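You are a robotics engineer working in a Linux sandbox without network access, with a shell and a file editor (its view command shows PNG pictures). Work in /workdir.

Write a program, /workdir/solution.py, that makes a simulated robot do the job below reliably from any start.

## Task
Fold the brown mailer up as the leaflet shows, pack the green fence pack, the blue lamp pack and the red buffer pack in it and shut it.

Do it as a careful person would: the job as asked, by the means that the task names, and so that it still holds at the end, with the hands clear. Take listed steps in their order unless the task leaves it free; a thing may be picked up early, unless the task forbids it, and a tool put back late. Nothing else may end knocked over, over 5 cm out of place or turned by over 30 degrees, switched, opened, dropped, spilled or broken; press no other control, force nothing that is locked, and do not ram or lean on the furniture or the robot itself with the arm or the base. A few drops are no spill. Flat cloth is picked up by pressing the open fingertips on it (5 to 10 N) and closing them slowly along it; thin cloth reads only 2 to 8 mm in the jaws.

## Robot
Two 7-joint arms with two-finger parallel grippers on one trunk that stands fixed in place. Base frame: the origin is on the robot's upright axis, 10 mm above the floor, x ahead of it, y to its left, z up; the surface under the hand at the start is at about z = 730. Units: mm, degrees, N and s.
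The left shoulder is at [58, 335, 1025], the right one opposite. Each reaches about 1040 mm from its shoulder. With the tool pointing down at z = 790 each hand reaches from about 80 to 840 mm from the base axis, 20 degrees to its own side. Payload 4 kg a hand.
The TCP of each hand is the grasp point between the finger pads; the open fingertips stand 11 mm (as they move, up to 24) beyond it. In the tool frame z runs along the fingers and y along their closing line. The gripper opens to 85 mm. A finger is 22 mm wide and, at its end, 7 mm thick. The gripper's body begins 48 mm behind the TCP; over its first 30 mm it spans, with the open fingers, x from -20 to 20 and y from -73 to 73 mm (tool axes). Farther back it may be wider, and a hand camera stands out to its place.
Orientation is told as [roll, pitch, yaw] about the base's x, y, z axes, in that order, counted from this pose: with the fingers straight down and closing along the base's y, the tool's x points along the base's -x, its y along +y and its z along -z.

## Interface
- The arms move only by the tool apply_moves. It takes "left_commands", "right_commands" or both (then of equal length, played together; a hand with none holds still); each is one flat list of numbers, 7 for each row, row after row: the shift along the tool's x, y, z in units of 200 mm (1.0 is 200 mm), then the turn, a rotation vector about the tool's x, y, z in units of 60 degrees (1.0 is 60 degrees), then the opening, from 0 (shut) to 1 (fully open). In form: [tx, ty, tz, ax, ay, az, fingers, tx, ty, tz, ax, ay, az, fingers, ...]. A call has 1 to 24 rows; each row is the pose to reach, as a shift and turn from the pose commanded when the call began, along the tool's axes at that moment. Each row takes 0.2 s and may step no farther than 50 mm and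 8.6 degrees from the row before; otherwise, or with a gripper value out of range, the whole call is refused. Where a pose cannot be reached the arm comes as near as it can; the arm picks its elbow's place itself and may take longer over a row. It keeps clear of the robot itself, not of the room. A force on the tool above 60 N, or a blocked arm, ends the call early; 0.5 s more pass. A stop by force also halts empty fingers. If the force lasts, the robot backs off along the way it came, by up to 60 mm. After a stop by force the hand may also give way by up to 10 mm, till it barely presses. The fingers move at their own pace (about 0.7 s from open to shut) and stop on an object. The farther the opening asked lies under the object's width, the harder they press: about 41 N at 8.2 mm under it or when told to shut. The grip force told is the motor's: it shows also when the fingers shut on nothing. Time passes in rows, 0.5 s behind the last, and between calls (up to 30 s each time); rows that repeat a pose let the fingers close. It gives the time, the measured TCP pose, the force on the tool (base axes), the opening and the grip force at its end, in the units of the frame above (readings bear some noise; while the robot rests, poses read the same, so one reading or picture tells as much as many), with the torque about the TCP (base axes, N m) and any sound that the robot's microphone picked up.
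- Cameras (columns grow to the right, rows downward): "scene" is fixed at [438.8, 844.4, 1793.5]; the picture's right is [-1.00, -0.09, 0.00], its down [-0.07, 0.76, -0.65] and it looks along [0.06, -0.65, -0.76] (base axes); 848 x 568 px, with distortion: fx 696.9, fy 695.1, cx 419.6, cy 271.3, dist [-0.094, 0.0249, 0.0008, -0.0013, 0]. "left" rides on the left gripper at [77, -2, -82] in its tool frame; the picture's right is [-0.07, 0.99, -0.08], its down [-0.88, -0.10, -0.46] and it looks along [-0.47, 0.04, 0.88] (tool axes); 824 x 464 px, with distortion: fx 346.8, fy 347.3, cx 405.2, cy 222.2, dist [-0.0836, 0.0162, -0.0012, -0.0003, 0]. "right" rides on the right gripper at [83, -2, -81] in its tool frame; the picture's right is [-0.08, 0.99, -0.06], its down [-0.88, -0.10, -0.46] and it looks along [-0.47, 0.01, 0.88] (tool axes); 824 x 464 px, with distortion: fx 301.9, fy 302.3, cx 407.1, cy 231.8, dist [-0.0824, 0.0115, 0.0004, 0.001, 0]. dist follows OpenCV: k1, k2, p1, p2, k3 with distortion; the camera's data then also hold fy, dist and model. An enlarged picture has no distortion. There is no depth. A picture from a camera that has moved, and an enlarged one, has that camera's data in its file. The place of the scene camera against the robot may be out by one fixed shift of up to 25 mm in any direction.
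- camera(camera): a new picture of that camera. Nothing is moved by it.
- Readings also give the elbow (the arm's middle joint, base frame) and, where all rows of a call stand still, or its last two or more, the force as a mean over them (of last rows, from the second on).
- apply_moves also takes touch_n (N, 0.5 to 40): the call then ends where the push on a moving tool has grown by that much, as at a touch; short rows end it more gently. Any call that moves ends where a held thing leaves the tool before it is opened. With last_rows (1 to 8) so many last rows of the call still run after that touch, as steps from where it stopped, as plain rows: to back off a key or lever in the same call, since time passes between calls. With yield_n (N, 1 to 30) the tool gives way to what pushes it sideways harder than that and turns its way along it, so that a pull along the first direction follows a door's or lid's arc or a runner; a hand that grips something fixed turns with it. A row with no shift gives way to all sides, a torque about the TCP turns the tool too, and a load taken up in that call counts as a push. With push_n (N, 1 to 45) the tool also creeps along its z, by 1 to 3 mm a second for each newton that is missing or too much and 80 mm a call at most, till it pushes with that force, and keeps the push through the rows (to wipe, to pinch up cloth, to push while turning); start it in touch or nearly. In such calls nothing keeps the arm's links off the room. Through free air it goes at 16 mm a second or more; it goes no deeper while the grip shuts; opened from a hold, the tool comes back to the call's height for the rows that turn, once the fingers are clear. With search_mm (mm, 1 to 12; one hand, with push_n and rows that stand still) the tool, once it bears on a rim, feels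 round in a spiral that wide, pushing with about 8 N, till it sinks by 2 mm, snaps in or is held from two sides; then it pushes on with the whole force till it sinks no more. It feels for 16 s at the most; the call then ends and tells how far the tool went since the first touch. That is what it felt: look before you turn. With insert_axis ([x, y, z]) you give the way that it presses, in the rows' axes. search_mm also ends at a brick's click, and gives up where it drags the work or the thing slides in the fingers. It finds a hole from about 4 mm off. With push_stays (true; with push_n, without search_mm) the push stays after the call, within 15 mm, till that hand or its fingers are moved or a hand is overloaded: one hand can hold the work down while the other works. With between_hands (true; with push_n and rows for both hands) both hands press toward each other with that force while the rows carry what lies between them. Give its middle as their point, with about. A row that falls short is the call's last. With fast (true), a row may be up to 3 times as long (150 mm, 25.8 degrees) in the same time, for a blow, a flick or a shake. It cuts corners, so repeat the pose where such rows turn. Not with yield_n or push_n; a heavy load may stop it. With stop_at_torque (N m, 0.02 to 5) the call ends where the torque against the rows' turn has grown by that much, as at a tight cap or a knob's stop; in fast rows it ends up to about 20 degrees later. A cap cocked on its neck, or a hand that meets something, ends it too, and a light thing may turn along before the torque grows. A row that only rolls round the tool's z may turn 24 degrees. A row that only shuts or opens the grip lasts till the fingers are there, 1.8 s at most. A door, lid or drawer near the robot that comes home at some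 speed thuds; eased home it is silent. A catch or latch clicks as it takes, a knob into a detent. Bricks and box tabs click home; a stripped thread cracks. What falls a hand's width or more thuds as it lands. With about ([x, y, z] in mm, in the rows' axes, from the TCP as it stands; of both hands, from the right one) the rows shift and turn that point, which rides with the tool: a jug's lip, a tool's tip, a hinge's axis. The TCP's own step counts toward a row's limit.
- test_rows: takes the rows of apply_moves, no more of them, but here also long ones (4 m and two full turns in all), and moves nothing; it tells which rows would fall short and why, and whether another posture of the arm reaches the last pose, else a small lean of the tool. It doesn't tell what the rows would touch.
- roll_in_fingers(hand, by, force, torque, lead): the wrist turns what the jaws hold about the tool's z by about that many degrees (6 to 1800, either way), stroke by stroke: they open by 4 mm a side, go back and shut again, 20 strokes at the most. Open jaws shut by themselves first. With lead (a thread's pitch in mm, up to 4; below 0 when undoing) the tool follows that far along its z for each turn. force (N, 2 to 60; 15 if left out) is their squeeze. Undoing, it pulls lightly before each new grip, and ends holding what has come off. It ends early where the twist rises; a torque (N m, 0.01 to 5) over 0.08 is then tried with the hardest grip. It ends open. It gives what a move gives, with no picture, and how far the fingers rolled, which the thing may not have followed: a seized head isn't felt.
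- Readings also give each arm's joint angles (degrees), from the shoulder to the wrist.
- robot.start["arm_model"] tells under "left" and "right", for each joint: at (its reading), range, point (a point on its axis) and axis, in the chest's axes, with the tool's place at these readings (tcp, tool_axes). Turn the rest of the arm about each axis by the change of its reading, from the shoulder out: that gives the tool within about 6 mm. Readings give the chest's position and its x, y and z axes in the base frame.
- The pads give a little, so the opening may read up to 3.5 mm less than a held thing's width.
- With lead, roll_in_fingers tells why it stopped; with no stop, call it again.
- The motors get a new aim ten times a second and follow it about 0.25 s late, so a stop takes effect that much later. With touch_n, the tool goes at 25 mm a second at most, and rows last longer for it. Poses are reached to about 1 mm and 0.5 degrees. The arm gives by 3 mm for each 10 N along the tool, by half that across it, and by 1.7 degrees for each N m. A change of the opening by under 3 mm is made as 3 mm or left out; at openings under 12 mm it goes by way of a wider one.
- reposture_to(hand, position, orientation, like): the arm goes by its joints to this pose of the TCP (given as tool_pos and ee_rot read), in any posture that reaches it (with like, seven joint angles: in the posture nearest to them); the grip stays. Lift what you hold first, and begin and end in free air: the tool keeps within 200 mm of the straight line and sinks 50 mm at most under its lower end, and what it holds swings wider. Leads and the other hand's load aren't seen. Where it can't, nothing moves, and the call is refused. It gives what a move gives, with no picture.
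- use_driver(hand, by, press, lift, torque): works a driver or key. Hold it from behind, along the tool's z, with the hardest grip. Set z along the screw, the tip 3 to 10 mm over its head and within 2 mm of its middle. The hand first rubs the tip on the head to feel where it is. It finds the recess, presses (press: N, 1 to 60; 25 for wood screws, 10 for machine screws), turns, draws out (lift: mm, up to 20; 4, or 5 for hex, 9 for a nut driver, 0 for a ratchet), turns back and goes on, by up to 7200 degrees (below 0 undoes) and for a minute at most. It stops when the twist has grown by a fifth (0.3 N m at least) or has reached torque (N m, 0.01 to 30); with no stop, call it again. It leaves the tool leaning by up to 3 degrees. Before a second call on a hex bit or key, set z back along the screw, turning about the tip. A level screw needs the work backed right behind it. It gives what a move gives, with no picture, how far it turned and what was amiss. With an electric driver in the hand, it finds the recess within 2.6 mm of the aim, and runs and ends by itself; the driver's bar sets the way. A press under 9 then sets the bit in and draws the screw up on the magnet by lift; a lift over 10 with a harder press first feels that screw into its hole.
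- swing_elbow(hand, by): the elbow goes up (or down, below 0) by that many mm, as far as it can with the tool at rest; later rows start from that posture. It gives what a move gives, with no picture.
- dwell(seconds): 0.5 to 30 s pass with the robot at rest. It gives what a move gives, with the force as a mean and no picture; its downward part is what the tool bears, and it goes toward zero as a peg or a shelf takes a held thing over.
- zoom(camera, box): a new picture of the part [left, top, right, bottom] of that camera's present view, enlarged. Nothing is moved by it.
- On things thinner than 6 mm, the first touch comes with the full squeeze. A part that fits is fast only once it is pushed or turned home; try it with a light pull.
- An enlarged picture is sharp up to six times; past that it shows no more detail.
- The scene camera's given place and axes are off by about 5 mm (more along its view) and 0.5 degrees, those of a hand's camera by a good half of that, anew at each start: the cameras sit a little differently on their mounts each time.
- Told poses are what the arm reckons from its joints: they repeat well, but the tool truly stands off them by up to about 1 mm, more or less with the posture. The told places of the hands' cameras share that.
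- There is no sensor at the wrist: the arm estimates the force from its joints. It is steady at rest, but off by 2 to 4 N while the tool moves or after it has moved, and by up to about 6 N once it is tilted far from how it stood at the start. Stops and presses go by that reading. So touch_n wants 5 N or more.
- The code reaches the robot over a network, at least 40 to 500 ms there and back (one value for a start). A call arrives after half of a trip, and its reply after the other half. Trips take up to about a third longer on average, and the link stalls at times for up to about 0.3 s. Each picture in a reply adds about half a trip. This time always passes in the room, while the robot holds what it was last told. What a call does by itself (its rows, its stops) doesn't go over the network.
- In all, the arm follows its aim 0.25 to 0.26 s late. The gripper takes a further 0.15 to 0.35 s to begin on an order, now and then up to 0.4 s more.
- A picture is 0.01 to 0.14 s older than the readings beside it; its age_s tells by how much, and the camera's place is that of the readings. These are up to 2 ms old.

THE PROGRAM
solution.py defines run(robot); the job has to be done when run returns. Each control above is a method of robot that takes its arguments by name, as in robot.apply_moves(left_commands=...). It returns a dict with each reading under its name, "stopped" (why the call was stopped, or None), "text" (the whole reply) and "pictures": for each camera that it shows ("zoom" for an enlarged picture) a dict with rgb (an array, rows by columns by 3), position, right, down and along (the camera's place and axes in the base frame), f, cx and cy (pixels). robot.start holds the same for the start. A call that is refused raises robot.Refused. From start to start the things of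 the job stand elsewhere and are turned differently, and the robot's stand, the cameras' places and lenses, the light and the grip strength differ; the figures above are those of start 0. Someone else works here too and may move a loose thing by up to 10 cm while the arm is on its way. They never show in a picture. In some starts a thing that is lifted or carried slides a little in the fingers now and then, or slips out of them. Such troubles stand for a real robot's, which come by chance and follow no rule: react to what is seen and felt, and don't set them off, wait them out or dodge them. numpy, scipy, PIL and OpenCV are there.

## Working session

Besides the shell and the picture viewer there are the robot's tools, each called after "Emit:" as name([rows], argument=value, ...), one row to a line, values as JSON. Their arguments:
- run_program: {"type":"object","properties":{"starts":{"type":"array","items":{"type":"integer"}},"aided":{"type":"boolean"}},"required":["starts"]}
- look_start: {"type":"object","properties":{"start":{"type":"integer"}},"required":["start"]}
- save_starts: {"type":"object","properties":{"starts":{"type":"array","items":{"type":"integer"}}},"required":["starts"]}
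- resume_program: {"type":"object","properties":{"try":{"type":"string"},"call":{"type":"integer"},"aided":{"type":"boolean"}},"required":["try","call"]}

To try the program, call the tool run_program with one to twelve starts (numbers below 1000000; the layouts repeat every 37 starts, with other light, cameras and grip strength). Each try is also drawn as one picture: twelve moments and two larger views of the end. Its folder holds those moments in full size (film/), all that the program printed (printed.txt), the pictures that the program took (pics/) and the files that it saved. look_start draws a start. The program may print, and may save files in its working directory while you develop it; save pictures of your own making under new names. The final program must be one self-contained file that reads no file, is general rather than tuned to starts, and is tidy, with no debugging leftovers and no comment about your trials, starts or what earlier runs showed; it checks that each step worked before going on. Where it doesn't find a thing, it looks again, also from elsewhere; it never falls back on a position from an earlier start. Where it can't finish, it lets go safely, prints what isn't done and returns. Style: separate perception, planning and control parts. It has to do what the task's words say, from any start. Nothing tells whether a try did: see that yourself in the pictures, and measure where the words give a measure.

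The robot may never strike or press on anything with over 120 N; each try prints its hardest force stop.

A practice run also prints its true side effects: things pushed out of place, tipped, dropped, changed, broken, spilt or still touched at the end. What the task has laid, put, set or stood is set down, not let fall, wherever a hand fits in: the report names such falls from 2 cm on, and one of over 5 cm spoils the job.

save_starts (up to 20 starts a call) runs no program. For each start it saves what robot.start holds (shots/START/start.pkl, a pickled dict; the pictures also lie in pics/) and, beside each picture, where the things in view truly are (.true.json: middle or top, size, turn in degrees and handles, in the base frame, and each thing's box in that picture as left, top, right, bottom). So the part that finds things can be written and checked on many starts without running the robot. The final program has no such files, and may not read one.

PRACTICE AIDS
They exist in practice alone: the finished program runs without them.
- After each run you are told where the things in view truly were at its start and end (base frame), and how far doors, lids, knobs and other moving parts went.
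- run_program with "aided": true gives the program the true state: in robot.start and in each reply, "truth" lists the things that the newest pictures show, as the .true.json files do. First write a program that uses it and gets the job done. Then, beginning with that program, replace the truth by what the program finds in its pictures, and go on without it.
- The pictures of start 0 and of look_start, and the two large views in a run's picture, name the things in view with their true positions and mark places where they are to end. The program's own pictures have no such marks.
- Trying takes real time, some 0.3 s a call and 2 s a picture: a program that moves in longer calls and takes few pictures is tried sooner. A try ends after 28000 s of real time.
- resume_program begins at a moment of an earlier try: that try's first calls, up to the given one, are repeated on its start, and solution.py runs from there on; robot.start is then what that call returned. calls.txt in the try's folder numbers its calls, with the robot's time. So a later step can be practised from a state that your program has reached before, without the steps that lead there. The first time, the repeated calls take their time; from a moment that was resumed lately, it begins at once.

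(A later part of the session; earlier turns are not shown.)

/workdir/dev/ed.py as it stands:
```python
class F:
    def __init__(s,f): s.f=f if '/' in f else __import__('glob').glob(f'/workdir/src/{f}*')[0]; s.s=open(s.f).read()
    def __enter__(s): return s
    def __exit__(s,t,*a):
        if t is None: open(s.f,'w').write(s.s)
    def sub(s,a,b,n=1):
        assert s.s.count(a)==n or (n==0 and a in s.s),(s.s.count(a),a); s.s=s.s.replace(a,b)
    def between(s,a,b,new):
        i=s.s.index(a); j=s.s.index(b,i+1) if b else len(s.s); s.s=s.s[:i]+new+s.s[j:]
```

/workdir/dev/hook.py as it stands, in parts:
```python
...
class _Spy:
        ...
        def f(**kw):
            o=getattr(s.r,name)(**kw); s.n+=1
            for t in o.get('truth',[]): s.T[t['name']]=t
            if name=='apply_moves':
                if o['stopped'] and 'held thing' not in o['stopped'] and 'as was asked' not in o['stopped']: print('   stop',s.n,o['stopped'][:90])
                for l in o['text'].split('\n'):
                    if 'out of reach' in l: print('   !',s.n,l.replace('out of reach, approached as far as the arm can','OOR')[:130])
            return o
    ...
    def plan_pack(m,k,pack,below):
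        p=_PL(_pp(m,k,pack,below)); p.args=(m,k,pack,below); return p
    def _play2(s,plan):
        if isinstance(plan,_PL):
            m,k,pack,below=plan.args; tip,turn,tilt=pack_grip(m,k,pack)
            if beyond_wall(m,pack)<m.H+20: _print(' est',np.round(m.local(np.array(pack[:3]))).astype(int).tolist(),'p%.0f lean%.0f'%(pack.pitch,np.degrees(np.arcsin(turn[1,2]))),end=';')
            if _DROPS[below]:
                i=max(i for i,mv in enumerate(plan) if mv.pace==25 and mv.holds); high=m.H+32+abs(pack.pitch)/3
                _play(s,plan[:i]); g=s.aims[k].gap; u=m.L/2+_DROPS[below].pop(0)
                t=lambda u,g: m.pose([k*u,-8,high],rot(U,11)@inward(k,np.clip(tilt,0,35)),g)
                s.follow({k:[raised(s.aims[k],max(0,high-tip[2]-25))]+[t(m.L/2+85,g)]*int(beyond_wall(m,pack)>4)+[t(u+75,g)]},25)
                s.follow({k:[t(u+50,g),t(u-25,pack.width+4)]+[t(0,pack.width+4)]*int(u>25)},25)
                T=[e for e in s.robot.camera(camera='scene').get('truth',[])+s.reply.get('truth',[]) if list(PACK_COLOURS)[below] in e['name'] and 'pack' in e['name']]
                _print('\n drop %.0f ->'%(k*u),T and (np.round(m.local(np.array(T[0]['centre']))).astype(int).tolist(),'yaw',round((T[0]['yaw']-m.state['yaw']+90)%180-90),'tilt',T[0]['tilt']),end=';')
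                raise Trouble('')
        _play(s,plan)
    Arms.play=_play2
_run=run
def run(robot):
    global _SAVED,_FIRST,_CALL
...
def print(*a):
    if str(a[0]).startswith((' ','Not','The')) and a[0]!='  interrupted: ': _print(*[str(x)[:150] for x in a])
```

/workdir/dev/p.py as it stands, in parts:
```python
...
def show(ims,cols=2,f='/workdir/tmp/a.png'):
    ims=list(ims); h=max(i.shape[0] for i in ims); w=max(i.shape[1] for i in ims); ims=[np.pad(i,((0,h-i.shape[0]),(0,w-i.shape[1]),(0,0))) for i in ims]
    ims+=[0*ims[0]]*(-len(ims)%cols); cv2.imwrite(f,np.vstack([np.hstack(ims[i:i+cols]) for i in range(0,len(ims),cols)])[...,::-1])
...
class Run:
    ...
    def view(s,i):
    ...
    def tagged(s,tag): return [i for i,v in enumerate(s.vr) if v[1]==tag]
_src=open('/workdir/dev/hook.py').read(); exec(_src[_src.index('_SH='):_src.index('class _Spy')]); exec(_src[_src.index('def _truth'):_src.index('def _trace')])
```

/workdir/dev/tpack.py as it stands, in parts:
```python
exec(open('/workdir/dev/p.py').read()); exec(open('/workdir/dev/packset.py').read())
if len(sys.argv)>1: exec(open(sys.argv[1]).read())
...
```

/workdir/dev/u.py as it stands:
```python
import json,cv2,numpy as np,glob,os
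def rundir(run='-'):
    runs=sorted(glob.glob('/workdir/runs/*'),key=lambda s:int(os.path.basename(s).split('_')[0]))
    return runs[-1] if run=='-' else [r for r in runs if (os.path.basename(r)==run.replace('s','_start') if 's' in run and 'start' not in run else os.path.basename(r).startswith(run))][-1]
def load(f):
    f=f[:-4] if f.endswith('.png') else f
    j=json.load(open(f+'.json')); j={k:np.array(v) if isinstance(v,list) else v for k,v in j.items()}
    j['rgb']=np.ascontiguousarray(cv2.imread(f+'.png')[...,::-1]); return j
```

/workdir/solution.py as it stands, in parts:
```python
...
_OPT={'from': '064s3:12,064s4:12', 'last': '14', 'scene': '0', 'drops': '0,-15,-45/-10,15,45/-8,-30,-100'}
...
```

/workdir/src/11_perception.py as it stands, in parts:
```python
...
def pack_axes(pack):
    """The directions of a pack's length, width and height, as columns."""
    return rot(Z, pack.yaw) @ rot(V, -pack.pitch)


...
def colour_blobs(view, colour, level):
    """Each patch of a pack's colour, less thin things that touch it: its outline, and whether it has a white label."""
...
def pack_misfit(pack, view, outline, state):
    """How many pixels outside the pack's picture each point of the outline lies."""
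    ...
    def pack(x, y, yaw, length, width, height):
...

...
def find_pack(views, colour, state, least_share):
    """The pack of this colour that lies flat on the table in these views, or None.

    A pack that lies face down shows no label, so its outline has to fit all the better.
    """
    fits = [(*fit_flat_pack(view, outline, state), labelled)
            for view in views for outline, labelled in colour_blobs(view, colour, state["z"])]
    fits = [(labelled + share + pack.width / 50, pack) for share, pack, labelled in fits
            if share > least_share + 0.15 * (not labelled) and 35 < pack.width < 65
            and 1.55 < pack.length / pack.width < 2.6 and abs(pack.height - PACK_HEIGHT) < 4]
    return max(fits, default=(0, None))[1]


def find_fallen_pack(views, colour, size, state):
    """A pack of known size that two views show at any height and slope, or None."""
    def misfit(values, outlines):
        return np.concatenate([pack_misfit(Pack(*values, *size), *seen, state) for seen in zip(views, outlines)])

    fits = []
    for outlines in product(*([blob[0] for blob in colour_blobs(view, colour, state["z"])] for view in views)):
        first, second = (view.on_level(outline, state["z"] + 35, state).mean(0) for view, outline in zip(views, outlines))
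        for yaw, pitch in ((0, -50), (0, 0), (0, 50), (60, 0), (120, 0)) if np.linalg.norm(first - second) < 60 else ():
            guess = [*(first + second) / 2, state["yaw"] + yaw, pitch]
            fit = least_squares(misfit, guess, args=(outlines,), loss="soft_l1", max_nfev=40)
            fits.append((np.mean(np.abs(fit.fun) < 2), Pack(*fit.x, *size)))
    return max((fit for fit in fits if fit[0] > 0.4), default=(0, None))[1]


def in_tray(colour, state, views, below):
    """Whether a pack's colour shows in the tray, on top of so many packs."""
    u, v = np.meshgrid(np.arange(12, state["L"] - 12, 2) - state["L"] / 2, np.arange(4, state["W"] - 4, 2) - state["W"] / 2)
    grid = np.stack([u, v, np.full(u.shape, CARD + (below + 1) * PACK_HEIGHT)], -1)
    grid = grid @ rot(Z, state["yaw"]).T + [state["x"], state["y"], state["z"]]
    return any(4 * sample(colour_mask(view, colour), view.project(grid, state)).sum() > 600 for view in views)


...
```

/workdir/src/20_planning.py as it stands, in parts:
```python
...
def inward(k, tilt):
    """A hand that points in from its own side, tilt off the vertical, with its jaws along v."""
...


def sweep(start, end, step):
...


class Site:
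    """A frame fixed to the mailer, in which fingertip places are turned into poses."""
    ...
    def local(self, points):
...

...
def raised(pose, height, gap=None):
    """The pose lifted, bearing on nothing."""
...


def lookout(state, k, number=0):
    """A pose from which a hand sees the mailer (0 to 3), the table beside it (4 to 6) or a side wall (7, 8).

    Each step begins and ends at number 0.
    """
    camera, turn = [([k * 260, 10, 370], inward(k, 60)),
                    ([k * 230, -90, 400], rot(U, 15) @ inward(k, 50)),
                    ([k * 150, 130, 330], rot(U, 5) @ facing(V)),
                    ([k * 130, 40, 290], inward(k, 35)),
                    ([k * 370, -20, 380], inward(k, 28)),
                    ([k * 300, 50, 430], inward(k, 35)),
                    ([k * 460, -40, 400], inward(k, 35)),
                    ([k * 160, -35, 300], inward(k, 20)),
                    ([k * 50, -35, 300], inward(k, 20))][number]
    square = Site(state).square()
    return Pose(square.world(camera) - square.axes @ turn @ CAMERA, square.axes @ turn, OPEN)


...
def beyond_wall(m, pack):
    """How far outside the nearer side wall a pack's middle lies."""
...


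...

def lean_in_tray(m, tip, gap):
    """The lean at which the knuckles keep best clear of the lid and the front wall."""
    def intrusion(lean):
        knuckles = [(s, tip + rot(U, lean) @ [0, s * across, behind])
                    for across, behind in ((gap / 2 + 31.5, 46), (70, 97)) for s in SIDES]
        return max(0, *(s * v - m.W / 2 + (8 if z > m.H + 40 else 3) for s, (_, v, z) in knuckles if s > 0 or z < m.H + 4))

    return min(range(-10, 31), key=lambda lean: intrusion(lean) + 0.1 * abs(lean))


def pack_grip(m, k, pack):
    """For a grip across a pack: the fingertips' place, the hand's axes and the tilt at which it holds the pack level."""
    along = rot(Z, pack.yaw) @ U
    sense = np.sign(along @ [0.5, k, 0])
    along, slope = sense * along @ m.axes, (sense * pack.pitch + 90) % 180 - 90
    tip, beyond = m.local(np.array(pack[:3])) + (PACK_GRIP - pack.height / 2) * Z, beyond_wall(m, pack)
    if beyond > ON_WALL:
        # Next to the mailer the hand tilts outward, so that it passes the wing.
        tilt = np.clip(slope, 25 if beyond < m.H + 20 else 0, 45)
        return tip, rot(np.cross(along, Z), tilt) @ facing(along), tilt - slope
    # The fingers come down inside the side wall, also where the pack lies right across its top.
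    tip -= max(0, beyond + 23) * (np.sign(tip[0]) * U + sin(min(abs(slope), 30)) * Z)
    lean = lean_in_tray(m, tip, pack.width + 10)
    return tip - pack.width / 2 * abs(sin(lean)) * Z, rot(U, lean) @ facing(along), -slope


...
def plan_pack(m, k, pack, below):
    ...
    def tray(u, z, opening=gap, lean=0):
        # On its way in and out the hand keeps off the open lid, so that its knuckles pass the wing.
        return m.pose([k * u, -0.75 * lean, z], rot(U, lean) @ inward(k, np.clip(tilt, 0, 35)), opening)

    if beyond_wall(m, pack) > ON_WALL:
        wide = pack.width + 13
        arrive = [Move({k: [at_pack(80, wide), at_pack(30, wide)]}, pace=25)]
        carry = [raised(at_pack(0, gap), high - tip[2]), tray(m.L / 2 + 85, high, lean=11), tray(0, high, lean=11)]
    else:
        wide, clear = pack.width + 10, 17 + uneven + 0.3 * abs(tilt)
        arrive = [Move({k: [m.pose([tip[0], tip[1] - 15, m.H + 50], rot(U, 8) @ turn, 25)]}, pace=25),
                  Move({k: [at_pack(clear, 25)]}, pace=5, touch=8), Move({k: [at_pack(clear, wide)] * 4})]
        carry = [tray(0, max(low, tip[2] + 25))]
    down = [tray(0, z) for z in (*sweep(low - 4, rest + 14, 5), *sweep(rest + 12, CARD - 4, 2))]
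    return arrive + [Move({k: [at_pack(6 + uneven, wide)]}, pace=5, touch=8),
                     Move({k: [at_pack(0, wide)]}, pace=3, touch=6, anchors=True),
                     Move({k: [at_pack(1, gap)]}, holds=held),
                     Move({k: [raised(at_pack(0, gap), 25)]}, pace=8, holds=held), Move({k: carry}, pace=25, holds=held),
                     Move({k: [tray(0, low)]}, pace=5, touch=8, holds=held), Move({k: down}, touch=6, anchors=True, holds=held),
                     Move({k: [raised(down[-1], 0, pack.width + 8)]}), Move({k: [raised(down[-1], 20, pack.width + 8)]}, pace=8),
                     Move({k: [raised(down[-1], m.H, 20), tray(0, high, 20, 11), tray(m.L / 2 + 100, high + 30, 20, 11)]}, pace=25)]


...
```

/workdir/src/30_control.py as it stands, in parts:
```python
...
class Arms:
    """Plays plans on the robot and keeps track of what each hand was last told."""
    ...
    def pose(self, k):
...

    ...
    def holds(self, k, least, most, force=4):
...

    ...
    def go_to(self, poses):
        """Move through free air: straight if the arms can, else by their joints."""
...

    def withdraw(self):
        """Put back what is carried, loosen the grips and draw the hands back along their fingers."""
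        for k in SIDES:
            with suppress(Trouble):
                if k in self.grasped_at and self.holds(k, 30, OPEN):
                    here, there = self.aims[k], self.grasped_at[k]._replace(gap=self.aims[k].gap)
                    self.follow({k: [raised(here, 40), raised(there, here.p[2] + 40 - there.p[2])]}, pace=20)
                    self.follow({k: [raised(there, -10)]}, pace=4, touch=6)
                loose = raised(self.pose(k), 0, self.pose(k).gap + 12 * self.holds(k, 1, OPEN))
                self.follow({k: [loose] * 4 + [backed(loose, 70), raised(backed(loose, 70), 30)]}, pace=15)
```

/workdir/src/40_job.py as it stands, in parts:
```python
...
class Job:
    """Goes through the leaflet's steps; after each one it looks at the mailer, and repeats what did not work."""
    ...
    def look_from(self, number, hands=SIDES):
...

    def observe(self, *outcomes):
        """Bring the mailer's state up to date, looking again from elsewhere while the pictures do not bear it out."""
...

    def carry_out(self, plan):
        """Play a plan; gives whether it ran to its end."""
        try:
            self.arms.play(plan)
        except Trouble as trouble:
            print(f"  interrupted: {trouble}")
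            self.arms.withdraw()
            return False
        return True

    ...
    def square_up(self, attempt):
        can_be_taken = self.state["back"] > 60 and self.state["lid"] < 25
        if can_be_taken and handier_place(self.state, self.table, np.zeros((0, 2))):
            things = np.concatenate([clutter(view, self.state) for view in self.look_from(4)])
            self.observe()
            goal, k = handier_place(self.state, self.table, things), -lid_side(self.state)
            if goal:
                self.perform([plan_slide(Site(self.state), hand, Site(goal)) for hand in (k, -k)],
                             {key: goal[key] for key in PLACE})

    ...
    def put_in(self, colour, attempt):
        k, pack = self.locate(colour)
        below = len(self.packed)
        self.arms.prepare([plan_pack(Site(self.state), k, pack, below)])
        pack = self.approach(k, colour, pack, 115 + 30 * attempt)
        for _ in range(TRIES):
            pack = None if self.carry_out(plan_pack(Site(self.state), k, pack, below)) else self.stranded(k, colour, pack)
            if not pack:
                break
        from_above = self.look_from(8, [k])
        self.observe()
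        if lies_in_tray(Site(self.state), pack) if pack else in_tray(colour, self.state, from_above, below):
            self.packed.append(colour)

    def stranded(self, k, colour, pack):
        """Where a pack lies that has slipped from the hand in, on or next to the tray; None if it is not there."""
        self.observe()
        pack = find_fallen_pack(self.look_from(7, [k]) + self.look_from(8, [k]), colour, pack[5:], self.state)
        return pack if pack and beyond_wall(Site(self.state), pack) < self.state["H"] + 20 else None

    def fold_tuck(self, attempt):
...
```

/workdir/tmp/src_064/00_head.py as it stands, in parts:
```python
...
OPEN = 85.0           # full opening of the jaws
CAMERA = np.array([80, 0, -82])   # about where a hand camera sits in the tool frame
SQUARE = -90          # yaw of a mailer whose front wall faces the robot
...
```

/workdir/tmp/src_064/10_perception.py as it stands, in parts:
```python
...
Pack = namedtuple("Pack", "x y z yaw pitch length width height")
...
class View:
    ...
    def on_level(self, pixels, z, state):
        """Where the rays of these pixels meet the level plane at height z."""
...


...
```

View /workdir/tmp/a.png

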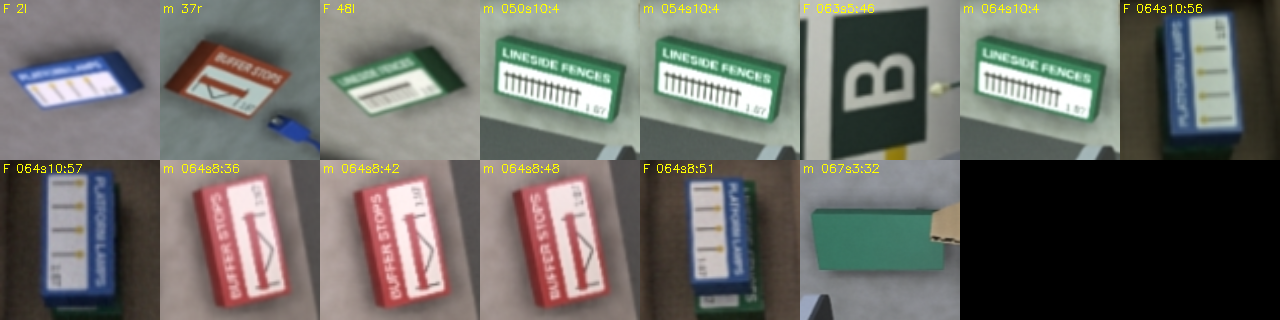

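```bash
cd /workdir && cat > /tmp/e.py <<'E'
import sys; sys.path.insert(0,'/workdir/dev')
from ed import F
with F('11') as f:
    f.sub("""and 35 < pack.width < 65
            and 1.55""","""and np.hypot(pack.x, pack.y) < REACH
            and 35 < pack.width < 65 and 1.55""")
with F('00') as f: f.sub("CAMERA = np","REACH = 880           # farther from the base axis than this, a hand cannot pick anything up\nCAMERA = np")
with F('/workdir/dev/hook.py') as f:
    f.sub("[t(u+50,g),t(u-25,pack.width+4)]+[t(0,pack.width+4)]*int(u>25)","[t(u+10,g),t(u-15,pack.width+4)]+[t(0,pack.width+4)]*int(u>15)")
E
python3 /tmp/e.py;  dev/mk from=064s3:12,064s4:12 last=14 scene=0 drops=0,-15,-45/-10,15,45/-8,-30,-100
```

```text
064_start3 call 280
064_start4 call 247
```

Emit:
resume_program(try="064_start3", call=280, aided=true)

```text
start 3: the program ran to its end; ended at 726 s after 86 calls; force stops 0; side effects: parcel front is still touched; parcel back is still touched; parcel lid is still touched; picture: runs/068_start3/film.png
truly, at the start (base frame, mm): brown mailer middle [484.0, 88.0, 746.0], turned -114.0 degrees; green fence pack middle [464.0, 444.0, 753.0], turned -73.0 degrees; brown mailer inside top [487.0, 87.0, 747.0], turned -114.0 degrees; blue lamp pack middle [439.0, -224.0, 752.0], turned -99.0 degrees; red buffer pack middle [326.0, 451.0, 753.0], turned -67.0 degrees; brown mailer left inner wall middle [575.0, 293.0, 746.0], turned to 0.0 degrees (shut 90.0, open 0.0); brown mailer left front ear middle [450.0, 247.0, 746.0], turned to -0.0 degrees (shut 90.0, open 0.0); brown mailer left wall top middle [559.0, 257.0, 746.0], turned to 0.0 degrees (shut 90.0, open 0.0); brown mailer left outer wall middle [543.0, 220.0, 746.0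], turned to -0.0 degrees (shut 90.0, open 0.0); blue plug middle [520.0, 599.0, 751.0], turned 77.0 degrees; brown mailer right front ear middle [343.0, 8.0, 746.0], turned to -0.0 degrees (shut 90.0, open 0.0); brown mailer right outer wall middle [425.0, -44.0, 746.0], turned to -0.0 degrees (shut 90.0, open 0.0); brown mailer right wall top middle [408.0, -80.0, 746.0], turned to 0.0 degrees (shut 90.0, open 0.0); brown mailer right inner wall middle [392.0, -116.0, 746.0], turned to 0.0 degrees (shut 90.0, open 0.0); red plug middle [618.0, 596.0, 751.0], turned -165.0 degrees; yellow plug middle [526.0, 642.0, 751.0], turned 101.0 degrees
truly, at the end (base frame, mm): brown mailer middle [652.0, 415.0, 1008.0], turned -94.0 degrees; green fence pack middle [665.0, 444.0, 981.0], turned -94.0 degrees; brown mailer inside top [656.0, 416.0, 1009.0], turned -94.0 degrees; blue lamp pack middle [439.0, -224.0, 752.0], turned -99.0 degrees; red buffer pack middle [326.0, 451.0, 753.0], turned -67.0 degrees; brown mailer back wall middle [722.0, 434.0, 1024.0], turned to 82.7 degrees (shut 90.0, open 0.0); brown mailer left inner wall middle [662.0, 503.0, 947.0], turned to 102.4 degrees (shut 90.0, open 0.0); brown mailer left back ear middle [700.0, 499.0, 941.0], turned to 90.1 degrees (shut 90.0, open 0.0); brown mailer front wall middle [594.0, 456.0, 1033.0], turned to 82.7 degrees (shut 90.0, open 0.0); brown mailer left front ear middle [625.0, 512.0, 947.0], turned to 90.1 degrees (shut 90.0, open 0.0); brown mailer lid middle [766.0, 502.0, 1073.0], turned to -15.1 degrees (shut 90.0, open 0.0); brown mailer right outer wall middle [654.0, 385.0, 1118.0], turned to 89.8 degrees (shut 90.0, open 0.0); brown mailer left lid wing middle [770.0, 572.0, 971.0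], turned to 1.1 degrees (shut 90.0, open 0.0); red plug middle [618.0, 596.0, 751.0], turned -165.0 degrees; green plug middle [633.0, 615.0, 751.0], turned 159.0 degrees; blue plug middle [520.0, 599.0, 751.0], turned 77.0 degrees
truly, parts that move: brown mailer left inner wall turns from 90 (shut) to 0 (open) degrees: 0 at the start, 0 to 102.4 on the way, 102.4 at the end; brown mailer left front ear turns from 90 (shut) to 0 (open) degrees: -0 at the start, -0 to 90.1 on the way, 90.1 at the end; brown mailer left wall top turns from 90 (shut) to 0 (open) degrees: 0 at the start, 0 to 94.8 on the way, 76.9 at the end; brown mailer left outer wall turns from 90 (shut) to 0 (open) degrees: -0 at the start, -0 to 89.7 on the way, 89.7 at the end; brown mailer right front ear turns from 90 (shut) to 0 (open) degrees: -0 at the start, -0 to 89.5 on the way, 89.5 at the end; brown mailer right outer wall turns from 90 (shut) to 0 (open) degrees: -0 at the start, -0 to 89.8 on the way, 89.8 at the end; brown mailer right wall top turns from 90 (shut) to 0 (open) degrees: 0 at the start, 0 to 93.8 on the way, 76.9 at the end; brown mailer right inner wall turns from 90 (shut) to 0 (open) degrees: 0 at the start, 0 to 99.9 on the way, 99.9 at the end

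 drop -108 -> ([-106, -7, 85], 'yaw', -1, 'tilt', 2); 12a@301 ; est [-105, -7, 83] p-4 lean6;
 drop -93 -> ([-92, 6, 12], 'yaw', -6, 'tilt', 0); 12a@320 ; est [-40, 15, -9] p-8 lean10;  interrupted: something is in the way
 12a@331 ; est [-32, 14, -4] p-29 lean9;  interrupted: something is in the way
   ! 351 left hand OOR: row 1 (row 1: joint 6 at its end (1 is at the shoulder); short by 28.0 mm and 2.0 degrees)
 12a@351 F=83 B=83(+7) lid=-15(+16) lo=90(-4) lt=77(+13) li=102(-12) ro=90(-5) rt=77(+13) x=648(+179) y=403(-92) yaw=-94(-30) ;  interrupted: the robot refused: it found no way there; nothing moved
   ! 352 left hand OOR: row 1 (row 1: joint 6 at its end (1 is at the shoulder); short by 41.0 mm and 4.0 degrees)
  interrupted: the robot refused: it found no way there; nothing moved
   ! 353 left hand OOR: row 1 (row 1: joint 6 at its end (1 is at the shoulder); short by 41.0 mm and 4.0 degrees)
  interrupted: the robot refused: it found no way there; nothing moved
   ! 354 left hand OOR: row 1 (row 1: joint 6 at its end (1 is at the shoulder); short by 40.0 mm and 4.0 degrees)
  interrupted: the robot refused: it found no way there; nothing moved
   ! 355 left hand OOR: row 1 (row 1: joint 6 at its end (1 is at the shoulder); short by 40.0 mm and 4.0 degrees)
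  interrupted: the robot refused: it found no way there; nothing moved
   ! 356 left hand OOR: row 1 (row 1: joint 6 at its end (1 is at the shoulder); short by 40.0 mm and 4.0 degrees)
  interrupted: the robot refused: it found no way there; nothing moved
   ! 357 left hand OOR: row 1 (row 1: joint 6 at its end (1 is at the shoulder); short by 40.0 mm and 4.0 degrees)
  interrupted: the robot refused: it found no way there; nothing moved
   ! 358 left hand OOR: row 1 (row 1: joint 6 at its end (1 is at the shoulder); short by 39.0 mm and 4.0 degrees)
  interrupted: the robot refused: it found no way there; nothing moved
Not done: put the green pack in, put the blue pack in, put the red pack in
```

```bash
cd /workdir && dev/t 068s3 12 0 | cut -c1-140 | sed -n 16,70p; cat > /tmp/v.py <<'E'
exec(open('/workdir/dev/p.py').read())
R=Run('068s3'); t=R.tagged('12a')
print([R.vr[i][0][0] for i in t])
m=Site(R.obs[1][5])
for n in (322,324,333,335): print([(np.round(m.local(np.array(e['centre']))),e['yaw'],e['tilt']) for k,e in R.vr[R.idx[n]][2].items() if 'green f' in k])
show([cv2.resize(R.view(i).rgb.astype(np.uint8),None,fx=.75,fy=.75) for i in (R.idx[322],R.idx[324])])
E
python3 /tmp/v.py
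```

```text
306  L[-85,-22,124]g24.8f[-1,-1,-5]
307  L[-85,-10,99]g24.4f[-2,-1,-5]
308  L[-85,-10,99]g66.8f[0,1,-4] y=27
309  L[-85,-9,86]g66.8f[-2,2,-2]
310  L[-85,-7,75]g66.8f[1,0,-3]
311  L[-85,-8,77]g56.4/19f[0,2,-4]
312  L[-85,-8,101]g56.4/19f[0,0,-6]
313  L[-167,-8,109]g56.4/18f[1,0,-3] x=484 y=78 yaw=-94
314  L[0,-8,107]g61.2f[-2,2,-6]
316  L[-6,-21,205]g61.2f[-1,-1,-5]
317  L[-6,-21,205]g61.2f[-1,-1,-5]
318 
321  L[-201,-48,186]g85.0f[-1,-1,-3]
323  L[-91,-41,186]g85.0f[-1,0,-2]
325  L[-40,0,124]g25.2f[-2,-1,-3]
326  L[-41,9,24]g25.2f[-1,-1,-3]
327  L[-40,-4,123]g25.2f[-1,1,-5]
328  L[-40,-4,122]g25.2f[-2,1,-4]
329 
332  L[-200,-48,184]g85.0f[0,-1,-4]
334  L[-90,-41,184]g85.0f[0,-1,-1]
336  L[-31,-1,123]g24.8f[0,-1,-4]
337  L[-31,8,23]g24.8f[0,0,1]
338  L[-32,9,23]g66.0f[-2,1,0] B=85 F=86 lid=-2
339  L[-32,9,23]g66.4f[-2,-1,-1] x=482
340  L[-32,-3,121]g65.6f[-2,0,-7] x=471 y=80
341  L[-32,-3,121]g65.6f[-2,0,-7]
342  L[-215,-5,252]g75.6f[1,-1,-2] B=83 F=83 x=478 y=260 yaw=-97 li=100 lt=80 lid=-18 ri=100
345  x=569 y=384 yaw=-110 li=102 lt=77 lid=-15 rt=77
348  x=638 y=395 yaw=-94
351  x=648 y=403
[283, 284, 288, 300, 301, 303, 305, 319, 320, 322, 324, 330, 331, 333, 335, 343, 344, 346, 347, 349, 350]
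[(array([-39.,  11.,  12.]), -95.0, 0)]
[(array([-39.,  11.,  12.]), -95.0, 0)]
[(array([-39.,  11.,  12.]), -95.0, 0)]
[(array([-39.,  11.,  12.]), -95.0, 0)]
```

View /workdir/tmp/a.png

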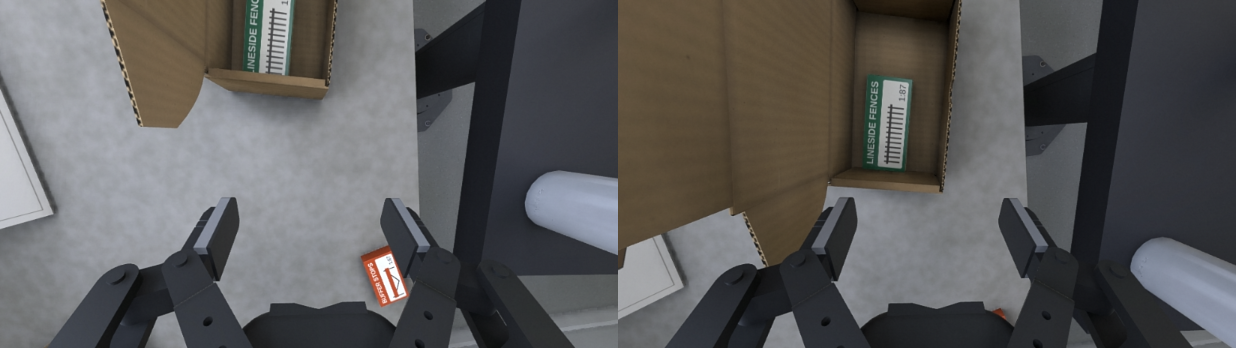

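```bash
cd /workdir && for r in 064s11 064s8 064s10 063s0 063s5 063s6; do echo $r $(head -2 runs/${r/s/_start}/printed.txt | grep -o "W=[0-9]* H=[0-9]*"); dev/t $r 12 0 | tail -8 | head -6 | cut -c1-100; done
```

```text
064s11 W=122 H=70
290  R[0,0,103]g47.2/21f[0,0,-2]
291  R[1,0,61]g47.2/21f[1,0,-1]
292  R[0,0,9]g47.2/21f[0,0,0] lid=-3
293  R[0,0,10]g54.0f[0,1,-1] B=87
294  R[0,1,31]g54.4f[0,-1,-2] x=555 B=89 lid=-2
295  R[208,0,141]g17.2f[-2,0,-2]
064s8 W=124 H=67
259  L[1,0,99]g53.2/22f[0,-2,-2]
260  L[1,0,57]g53.2/22f[0,-2,-1]
261  L[1,1,9]g53.2/21f[0,0,1] lid=-3
262  L[0,1,10]g59.5f[0,0,0] x=492 F=89
263  L[0,0,30]g59.5f[-2,-2,-4]
264  L[-208,0,138]g16.5f[1,1,-3] x=489 y=27 lid=-1
064s10 W=124 H=75
281  L[1,0,108]g50.8/24f[-3,0,0]
282  L[0,-1,65]g50.8/24f[-1,-1,-1]
283  L[0,0,10]g50.8/24f[-2,-1,1] x=494 lid=-3
284  L[0,0,11]g56.8f[-3,-3,0] x=491 B=87
285  L[1,1,31]g56.8f[-2,0,-1] x=496 B=89
286  L[-207,-1,147]g16.8f[-2,-1,1]
063s0 W=132 H=76
260  R[334,-118,30]g50.5/18f[-1,0,-1]
261  R[-1,-1,107]g50.5/19f[-1,0,0]
263  R[0,0,9]g50.5/19f[-1,1,0] x=488
264  R[0,0,11]g58.9f[-1,1,-1]
265  R[0,0,31]g58.9f[0,-1,-1]
266  R[208,-1,148]g17.1f[-1,0,-1]
063s5 W=132 H=81
287  R[431,-139,31]g53.2/17f[0,1,-1]
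289  R[0,0,113]g53.2/17f[0,0,-1]
291  R[0,0,9]g53.2/17f[0,0,1] x=494
292  R[0,0,10]g59.6f[0,-1,0]
293  R[0,0,30]g59.6f[0,0,-1]
294  R[207,0,152]g17.2f[-1,1,-1]
063s6 W=136 H=77
260  L[-377,-125,30]g48.8/16f[0,0,-2]
261  L[1,-1,110]g48.8/16f[0,1,0]
263  L[0,0,9]g48.8/16f[0,0,1]
264  L[0,0,10]g58.0f[0,-1,1]
265  L[0,0,31]g58.0f[0,1,0]
266  L[-214,0,148]g20.0f[1,0,0]
```

```bash
cd /workdir && cat > /tmp/e.py <<'E'
import sys; sys.path.insert(0,'/workdir/dev')
from ed import F
with F('11') as f:
    f.between("def find_fallen_pack(","def in_tray(",'''def find_fallen_pack(views, colour, size, state):
    """A pack of known size at any height and slope, from the two neighbouring views that show it best; or None."""
    def misfit(values, sights):
        pack = Pack(*values, *size)
        sunk = state["z"] - pack.z + np.abs(pack_axes(pack)[2]) @ size / 2
        return np.concatenate([pack_misfit(pack, *sight, state) for sight in sights] + [np.full(30, max(sunk, 0))])

    seen = [[(view, outline) for outline, _ in colour_blobs(view, colour, state["z"])] for view in views]
    fits = []
    for sights in (pair for one, other in zip(seen, seen[1:]) for pair in product(one, other)):
        first, second = (view.on_level(outline, state["z"] + 35, state).mean(0) for view, outline in sights)
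        for yaw, pitch in ((0, -50), (0, 0), (0, 50), (60, 0), (120, 0)) if np.linalg.norm(first - second) < 60 else ():
            guess = [*(first + second) / 2, state["yaw"] + yaw, pitch]
            fit = least_squares(misfit, guess, args=(sights,), loss="soft_l1", max_nfev=40)
            fits.append((np.mean(np.abs(fit.fun) < 2), Pack(*fit.x, *size)))
    return max((fit for fit in fits if fit[0] > 0.45), default=(0, None))[1]


''')
with F('20') as f:
    f.sub("""                    ([k * 50, -35, 300], inward(k, 20))][number]""","""                    ([k * 50, -35, 300], inward(k, 20)),
                    ([k * -50, -35, 300], inward(k, 15))][number]""")
    f.sub("or a side wall (7, 8).","or the tray from above (7 to 9).")
    f.sub("lean = lean_in_tray(m, tip, pack.width + 10)","lean = lean_in_tray(m, tip, gap_in_tray(m, tip[2], pack.width + 6))")
    f.sub("def lean_in_tray(",'''def gap_in_tray(m, z, least):
    """An opening a little wider than the least that will do, as far as the walls leave the knuckles room."""
    return np.clip(m.W - 66 if z < m.H - 40 else OPEN, least, least + 5)


def lean_in_tray(''')
    f.sub("wide, clear = pack.width + 10, 17","wide, clear = gap_in_tray(m, tip[2], pack.width + 6), 17")
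    f.sub("    down = [tray(0, z) for z in (*sweep(low - 4","    loose = gap_in_tray(m, rest, pack.width + 3)\n    down = [tray(0, z) for z in (*sweep(low - 4")
    f.sub("pack.width + 8)","loose)",2)
with F('30') as f:
    f.sub("def withdraw(self):","def withdraw(self, widest):")
    f.sub("""                loose = raised(self.pose(k), 0, self.pose(k).gap + 12 * self.holds(k, 1, OPEN))
""","""                loose = raised(self.pose(k), 0, min(self.pose(k).gap + 12 * self.holds(k, 1, OPEN), widest))
""")
with F('40') as f:
    f.sub("def carry_out(self, plan):","def carry_out(self, plan, widest=OPEN):")
    f.sub('"""Play a plan; gives whether it ran to its end."""','"""Play a plan; gives whether it ran to its end.  If not, the hands back off, opened no wider than told."""')
    f.sub("self.arms.withdraw()","self.arms.withdraw(widest)")
    f.sub("""            pack = None if self.carry_out(plan_pack(Site(self.state), k, pack, below)) else self.stranded(k, colour, pack)
""","""            set_down = self.carry_out(plan_pack(Site(self.state), k, pack, below), widest=pack.width + 3)
            pack = None if set_down else self.stranded(k, colour, pack)
""")
    f.sub("""        self.observe()
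        pack = find_fallen_pack(self.look_from(7, [k]) + self.look_from(8, [k]), colour, pack[5:], self.state)
""","""        views = [view for number in (9, 8, 7) for view in self.look_from(number, [k])]
        self.observe()
        pack = find_fallen_pack(views, colour, pack[5:], self.state)
""")
    f.sub("""        return pack if pack and beyond_wall(Site(self.state), pack) < self.state["H"] + 20 else None
""","""        if not pack or beyond_wall(Site(self.state), pack) > self.state["H"] + 20:
            return None
        self.arms.go_to({k: lookout(self.state, k, 7)})
        return pack
""")
with F('/workdir/dev/hook.py') as f:
    f.sub("_run=run\n",'''if 'fallen' in _OPT:
    _k,*_sz=map(float,_OPT['fallen'].split(',')); _o=(Job.locate,Job.approach,Job.carry_out,Arms.prepare)
    def _co(s,*a,**kw): Job.locate,Job.approach,Job.carry_out,Arms.prepare=_o; return False
    Job.locate=lambda s,c:(int(_k),Pack(400,-_k*400,750,90,0,*_sz)); Job.approach=lambda s,k,c,p,h:p; Job.carry_out=_co; Arms.prepare=lambda s,p:0
_run=run
''')
E
python3 /tmp/e.py;  dev/mk from=064s4:13 last=13 scene=0 fallen=-1,93,47.5,16
```

```text
064_start4 call 271
```

Emit:
resume_program(try="064_start4", call=287, aided=true)

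```text
start 4: the program ran to its end; ended at 746 s after 29 calls; force stops 0; side effects: none; picture: runs/069_start4/film.png
truly, at the start (base frame, mm): brown mailer middle [386.0, -65.0, 746.0], turned -79.0 degrees; green fence pack middle [320.0, 275.0, 753.0], turned -82.0 degrees; brown mailer inside top [391.0, -64.0, 748.0], turned -79.0 degrees; blue lamp pack middle [390.0, 289.0, 752.0], turned -79.0 degrees; red buffer pack middle [333.0, -420.0, 752.0], turned -64.0 degrees; brown mailer left lid wing middle [561.0, 91.0, 746.0], turned to 0.0 degrees (shut 90.0, open 0.0); brown mailer left back ear middle [459.0, 83.0, 746.0], turned to 0.0 degrees (shut 90.0, open 0.0); brown mailer right back ear middle [511.0, -174.0, 746.0], turned to 0.0 degrees (shut 90.0, open 0.0); red plug middle [619.0, 314.0, 751.0], turned 3.0 degrees; brown mailer left inner wall middle [344.0, 143.0, 746.0], turned to 0.0 degrees (shut 90.0, open 0.0); brown mailer right outer wall middle [414.0, -201.0, 746.0], turned to 0.0 degrees (shut 90.0, open 0.0); brown mailer left wall top middle [352.0, 107.0, 746.0], turned to 0.0 degrees (shut 90.0, open 0.0); brown mailer right wall top middle [421.0, -238.0, 746.0], turned to 0.0 degrees (shut 90.0, open 0.0); brown mailer right lid wing middle [608.0, -142.0, 746.0], turned to 0.0 degrees (shut 90.0, open 0.0); brown mailer left outer wall middle [359.0, 71.0, 746.0], turned to 0.0 degrees (shut 90.0, open 0.0); brown mailer right inner wall middle [428.0, -274.0, 746.0], turned to 0.0 degrees (shut 90.0, open 0.0)
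truly, at the end (base frame, mm): brown mailer middle [496.0, -35.0, 746.0], turned -92.0 degrees; green fence pack middle [496.0, -36.0, 756.0], turned -92.0 degrees; brown mailer inside top [500.0, -36.0, 748.0], turned -92.0 degrees; blue lamp pack middle [497.0, -32.0, 771.0], turned -91.0 degrees; red buffer pack middle [333.0, -420.0, 752.0], turned -64.0 degrees; brown mailer right lid wing middle [561.0, -156.0, 881.0], turned to 1.1 degrees (shut 90.0, open 0.0); brown mailer left lid wing middle [566.0, 81.0, 881.0], turned to 6.1 degrees (shut 90.0, open 0.0); brown mailer left wall top middle [499.0, 66.0, 814.0], turned to 92.6 degrees (shut 90.0, open 0.0); brown mailer right wall top middle [493.0, -137.0, 814.0], turned to 94.7 degrees (shut 90.0, open 0.0); brown mailer tuck flap middle [567.0, -38.0, 977.0], turned to 0.2 degrees (shut 90.0, open 0.0); brown mailer left outer wall middle [499.0, 69.0, 781.0], turned to 89.6 degrees (shut 90.0, open 0.0); brown mailer right outer wall middle [493.0, -140.0, 781.0], turned to 89.6 degrees (shut 90.0, open 0.0); brown mailer left inner wall middle [499.0, 62.0, 780.0], turned to 86.8 degrees (shut 90.0, open 0.0); brown mailer left back ear middle [537.0, 65.0, 779.0], turned to 89.6 degrees (shut 90.0, open 0.0); brown mailer left front ear middle [461.0, 67.0, 779.0], turned to 89.6 degrees (shut 90.0, open 0.0); brown mailer right back ear middle [531.0, -138.0, 779.0], turned to 89.6 degrees (shut 90.0, open 0.0)
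truly, parts that move: brown mailer left lid wing turns from 90 (shut) to 0 (open) degrees: 0 at the start, 0 to 18.1 on the way, 6.1 at the end; brown mailer left back ear turns from 90 (shut) to 0 (open) degrees: 0 at the start, -9 to 147.4 on the way, 89.6 at the end; brown mailer right back ear turns from 90 (shut) to 0 (open) degrees: 0 at the start, -9 to 151 on the way, 89.6 at the end; brown mailer left inner wall turns from 90 (shut) to 0 (open) degrees: 0 at the start, 0 to 99.7 on the way, 86.8 at the end; brown mailer right outer wall turns from 90 (shut) to 0 (open) degrees: 0 at the start, 0 to 90.3 on the way, 89.6 at the end; brown mailer left wall top turns from 90 (shut) to 0 (open) degrees: 0 at the start, -0.5 to 99.3 on the way, 92.6 at the end; brown mailer right wall top turns from 90 (shut) to 0 (open) degrees: 0 at the start, -0.2 to 99.4 on the way, 94.7 at the end; brown mailer right lid wing turns from 90 (shut) to 0 (open) degrees: 0 at the start, 0 to 1.2 on the way, 1.1 at the end
 13a@281 ; 13a@300 ;The mailer is folded, packed and shut.
```

```bash
cd /workdir && dev/t - 13 | cut -c1-120
```

```text
13 put the blue pack in 0
273  L[-3,-35,190]g85.0f[1,0,2]
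275  L[-93,-36,186]g85.0f[2,-1,1]
277  L[-202,-38,186]g85.0f[0,-1,1]
279 
282  L[-204,-38,186]g85.0f[1,2,-1]
283  L[-70,-5,119]g24.8f[0,1,2]
284  L[-70,2,80]g24.8f[1,1,0]
285  L[-69,2,80]g58.9f[1,-1,1]
286  L[-70,6,57]g58.9f[1,-2,1]
287  L[-70,9,43]g58.9f[1,-1,2]
288  L[-70,9,47]g46.7/15f[2,-1,4]
289  L[-71,9,69]g46.7/15f[-1,-1,-1]
290  L[-1,0,69]g46.7/15f[0,-1,0]
291  L[-1,0,59]g46.5/15f[2,-1,0]
292  L[-2,1,27]g46.5/15f[1,-3,1] x=496
293  L[-3,0,28]g55.7f[1,-3,1]
294  L[-3,0,48]g55.7f[-1,-1,-2]
295  L[-206,-8,170]g20.5f[2,-1,2]
296  L[-93,-37,185]g85.0f[-2,-1,0]
298 
```

```bash
cd /workdir; dev/mk from=064s3:12,064s4:12 last=14 scene=0 drops=-15/15,45,-10/-8,-30,-100
```

```text
064_start3 call 280
064_start4 call 247
```

Emit:
resume_program(try="064_start3", call=280, aided=true)

```text
start 3: the program ran to its end; ended at 826 s after 153 calls; force stops 0; side effects: none; picture: runs/070_start3/film.png
truly, at the start (base frame, mm): brown mailer middle [484.0, 88.0, 746.0], turned -114.0 degrees; green fence pack middle [464.0, 444.0, 753.0], turned -73.0 degrees; brown mailer inside top [487.0, 87.0, 747.0], turned -114.0 degrees; blue lamp pack middle [439.0, -224.0, 752.0], turned -99.0 degrees; red buffer pack middle [326.0, 451.0, 753.0], turned -67.0 degrees; brown mailer left inner wall middle [575.0, 293.0, 746.0], turned to 0.0 degrees (shut 90.0, open 0.0); brown mailer left front ear middle [450.0, 247.0, 746.0], turned to -0.0 degrees (shut 90.0, open 0.0); brown mailer left wall top middle [559.0, 257.0, 746.0], turned to 0.0 degrees (shut 90.0, open 0.0); brown mailer left outer wall middle [543.0, 220.0, 746.0], turned to -0.0 degrees (shut 90.0, open 0.0); blue plug middle [520.0, 599.0, 751.0], turned 77.0 degrees; brown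 mailer right front ear middle [343.0, 8.0, 746.0], turned to -0.0 degrees (shut 90.0, open 0.0); brown mailer right outer wall middle [425.0, -44.0, 746.0], turned to -0.0 degrees (shut 90.0, open 0.0); brown mailer right wall top middle [408.0, -80.0, 746.0], turned to 0.0 degrees (shut 90.0, open 0.0); brown mailer right inner wall middle [392.0, -116.0, 746.0], turned to 0.0 degrees (shut 90.0, open 0.0); red plug middle [618.0, 596.0, 751.0], turned -165.0 degrees; yellow plug middle [526.0, 642.0, 751.0], turned 101.0 degrees
truly, at the end (base frame, mm): brown mailer middle [495.0, 34.0, 746.0], turned -92.0 degrees; green fence pack middle [494.0, 37.0, 756.0], turned -89.0 degrees; brown mailer inside top [499.0, 34.0, 747.0], turned -92.0 degrees; blue lamp pack middle [506.0, -45.0, 796.0], turned -166.0 degrees; red buffer pack middle [494.0, 120.0, 789.0], turned 177.0 degrees; brown mailer right lid wing middle [552.0, -92.0, 878.0], turned to 4.1 degrees (shut 90.0, open 0.0); brown mailer left lid wing middle [564.0, 155.0, 878.0], turned to 1.1 degrees (shut 90.0, open 0.0); brown mailer left wall top middle [500.0, 138.0, 819.0], turned to 94.7 degrees (shut 90.0, open 0.0); brown mailer right wall top middle [491.0, -70.0, 819.0], turned to 93.8 degrees (shut 90.0, open 0.0); brown mailer tuck flap middle [562.0, 31.0, 970.0], turned to 0.2 degrees (shut 90.0, open 0.0); brown mailer left outer wall middle [500.0, 142.0, 783.0], turned to 89.6 degrees (shut 90.0, open 0.0); brown mailer left inner wall middle [500.0, 134.0, 782.0], turned to 84.7 degrees (shut 90.0, open 0.0); brown mailer right outer wall middle [491.0, -74.0, 783.0], turned to 89.6 degrees (shut 90.0, open 0.0); brown mailer left back ear middle [533.0, 137.0, 782.0], turned to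 89.5 degrees (shut 90.0, open 0.0); brown mailer left front ear middle [466.0, 140.0, 781.0], turned to 89.5 degrees (shut 90.0, open 0.0); brown mailer right back ear middle [525.0, -72.0, 782.0], turned to 89.5 degrees (shut 90.0, open 0.0)
truly, parts that move: brown mailer left inner wall turns from 90 (shut) to 0 (open) degrees: 0 at the start, 0 to 84.7 on the way, 84.7 at the end; brown mailer left front ear turns from 90 (shut) to 0 (open) degrees: -0 at the start, -0 to 89.5 on the way, 89.5 at the end; brown mailer left wall top turns from 90 (shut) to 0 (open) degrees: 0 at the start, 0 to 94.8 on the way, 94.7 at the end; brown mailer left outer wall turns from 90 (shut) to 0 (open) degrees: -0 at the start, -0 to 89.6 on the way, 89.6 at the end; brown mailer right front ear turns from 90 (shut) to 0 (open) degrees: -0 at the start, -0 to 89.5 on the way, 89.5 at the end; brown mailer right outer wall turns from 90 (shut) to 0 (open) degrees: -0 at the start, -0 to 89.6 on the way, 89.6 at the end; brown mailer right wall top turns from 90 (shut) to 0 (open) degrees: 0 at the start, 0 to 93.8 on the way, 93.8 at the end; brown mailer right inner wall turns from 90 (shut) to 0 (open) degrees: 0 at the start, 0 to 85.7 on the way, 85.7 at the end

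 drop -93 -> ([-80, -13, 57], 'yaw', 0, 'tilt', 57); 12a@307 ; est [-81, -13, 56] p-58 lean3; 12a@326 ;
 drop 123 -> []; 13a@351 ; est [175, 49, 11] p-3 lean-17;
 drop 153 -> ([143, -1, 38], 'yaw', 0, 'tilt', 132); 13a@371 ; est [145, 1, 41] p-51 lean-1;
 drop 98 -> ([78, 14, 52], 'yaw', -74, 'tilt', 89); 13a@391 ; 13a@396 ;
 drop -100 -> ([-87, -5, 45], 'yaw', 7, 'tilt', 90); 14a@428 ; 14a@433 ;The mailer is folded, packed and shut.
```

Emit:
resume_program(try="064_start4", call=247, aided=true)

```text
start 4: the program ran to its end; ended at 1022 s after 226 calls; force stops 0; side effects: pk buffers was dropped, not set down; red buffer pack was let fall 6 cm into its place; picture: runs/071_start4/film.png
truly, at the start (base frame, mm): brown mailer middle [386.0, -65.0, 746.0], turned -79.0 degrees; green fence pack middle [320.0, 275.0, 753.0], turned -82.0 degrees; brown mailer inside top [391.0, -64.0, 748.0], turned -79.0 degrees; blue lamp pack middle [390.0, 289.0, 752.0], turned -79.0 degrees; red buffer pack middle [333.0, -420.0, 752.0], turned -64.0 degrees; brown mailer left lid wing middle [561.0, 91.0, 746.0], turned to 0.0 degrees (shut 90.0, open 0.0); brown mailer left back ear middle [459.0, 83.0, 746.0], turned to 0.0 degrees (shut 90.0, open 0.0); brown mailer right back ear middle [511.0, -174.0, 746.0], turned to 0.0 degrees (shut 90.0, open 0.0); red plug middle [619.0, 314.0, 751.0], turned 3.0 degrees; brown mailer left inner wall middle [344.0, 143.0, 746.0], turned to 0.0 degrees (shut 90.0, open 0.0); brown mailer right outer wall middle [414.0, -201.0, 746.0], turned to 0.0 degrees (shut 90.0, open 0.0); brown mailer left wall top middle [352.0, 107.0, 746.0], turned to 0.0 degrees (shut 90.0, open 0.0); brown mailer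 right wall top middle [421.0, -238.0, 746.0], turned to 0.0 degrees (shut 90.0, open 0.0); brown mailer right lid wing middle [608.0, -142.0, 746.0], turned to 0.0 degrees (shut 90.0, open 0.0); brown mailer left outer wall middle [359.0, 71.0, 746.0], turned to 0.0 degrees (shut 90.0, open 0.0); brown mailer right inner wall middle [428.0, -274.0, 746.0], turned to 0.0 degrees (shut 90.0, open 0.0)
truly, at the end (base frame, mm): brown mailer middle [494.0, -24.0, 746.0], turned -95.0 degrees; green fence pack middle [496.0, -17.0, 756.0], turned -93.0 degrees; brown mailer inside top [499.0, -24.0, 748.0], turned -95.0 degrees; blue lamp pack middle [496.0, -23.0, 771.0], turned 86.0 degrees; red buffer pack middle [496.0, -24.0, 786.0], turned 85.0 degrees; brown mailer right lid wing middle [554.0, -148.0, 881.0], turned to 1.1 degrees (shut 90.0, open 0.0); brown mailer left lid wing middle [572.0, 88.0, 881.0], turned to 6.1 degrees (shut 90.0, open 0.0); brown mailer left wall top middle [503.0, 77.0, 814.0], turned to 92.5 degrees (shut 90.0, open 0.0); brown mailer right wall top middle [486.0, -125.0, 814.0], turned to 94.7 degrees (shut 90.0, open 0.0); brown mailer tuck flap middle [567.0, -30.0, 977.0], turned to 0.2 degrees (shut 90.0, open 0.0); brown mailer left outer wall middle [503.0, 80.0, 781.0], turned to 89.6 degrees (shut 90.0, open 0.0); brown mailer right outer wall middle [485.0, -128.0, 781.0], turned to 89.6 degrees (shut 90.0, open 0.0); brown mailer right back ear middle [523.0, -128.0, 779.0], turned to 89.6 degrees (shut 90.0, open 0.0); brown mailer left inner wall middle [502.0, 73.0, 780.0], turned to 86.8 degrees (shut 90.0, open 0.0); brown mailer left front ear middle [465.0, 80.0, 779.0], turned to 89.6 degrees (shut 90.0, open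 0.0); brown mailer right inner wall middle [486.0, -121.0, 780.0], turned to 84.7 degrees (shut 90.0, open 0.0)
truly, parts that move: brown mailer left lid wing turns from 90 (shut) to 0 (open) degrees: 0 at the start, 0 to 18.1 on the way, 6.1 at the end; brown mailer left back ear turns from 90 (shut) to 0 (open) degrees: 0 at the start, -9 to 147.4 on the way, 89.6 at the end; brown mailer right back ear turns from 90 (shut) to 0 (open) degrees: 0 at the start, -9 to 151 on the way, 89.6 at the end; brown mailer left inner wall turns from 90 (shut) to 0 (open) degrees: 0 at the start, 0 to 99.7 on the way, 86.8 at the end; brown mailer right outer wall turns from 90 (shut) to 0 (open) degrees: 0 at the start, 0 to 90.3 on the way, 89.6 at the end; brown mailer left wall top turns from 90 (shut) to 0 (open) degrees: 0 at the start, -0.5 to 99.3 on the way, 92.5 at the end; brown mailer right wall top turns from 90 (shut) to 0 (open) degrees: 0 at the start, -0.2 to 99.4 on the way, 94.7 at the end; brown mailer right lid wing turns from 90 (shut) to 0 (open) degrees: 0 at the start, 0 to 1.2 on the way, 1.1 at the end

 drop -89 -> ([-83, -7, 58], 'yaw', -1, 'tilt', 64); 12a@275 ; est [-89, -5, 54] p-71 lean4; 12a@295 ;
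 drop -119 -> ([-192, -8, 8], 'yaw', 1, 'tilt', 180); 13a@320 ; est [-191, -8, 11] p2 lean0;
 drop -149 -> ([-156, -7, 8], 'yaw', 0, 'tilt', 180); 13a@340 ; est [-156, -6, 9] p1 lean-0;
 drop -94 -> ([-80, -8, 60], 'yaw', 0, 'tilt', 130); 13a@361 ; est [-81, -6, 56] p-49 lean3; 13a@381 ;
 drop 96 -> ([56, -8, 35], 'yaw', 0, 'tilt', 144); 14a@408 ; est [58, -8, 38] p-31 lean2;
 drop 74 -> ([61, -14, 61], 'yaw', 2, 'tilt', 152); 14a@430 ; est [63, -13, 61] p28 lean0;
 drop 4 -> ([-2, -4, 42], 'yaw', 1, 'tilt', 180); 14a@453 ; est [-2, -3, 41] p1 lean4; 14a@473 ;The mailer is folded, packed and shut.
```

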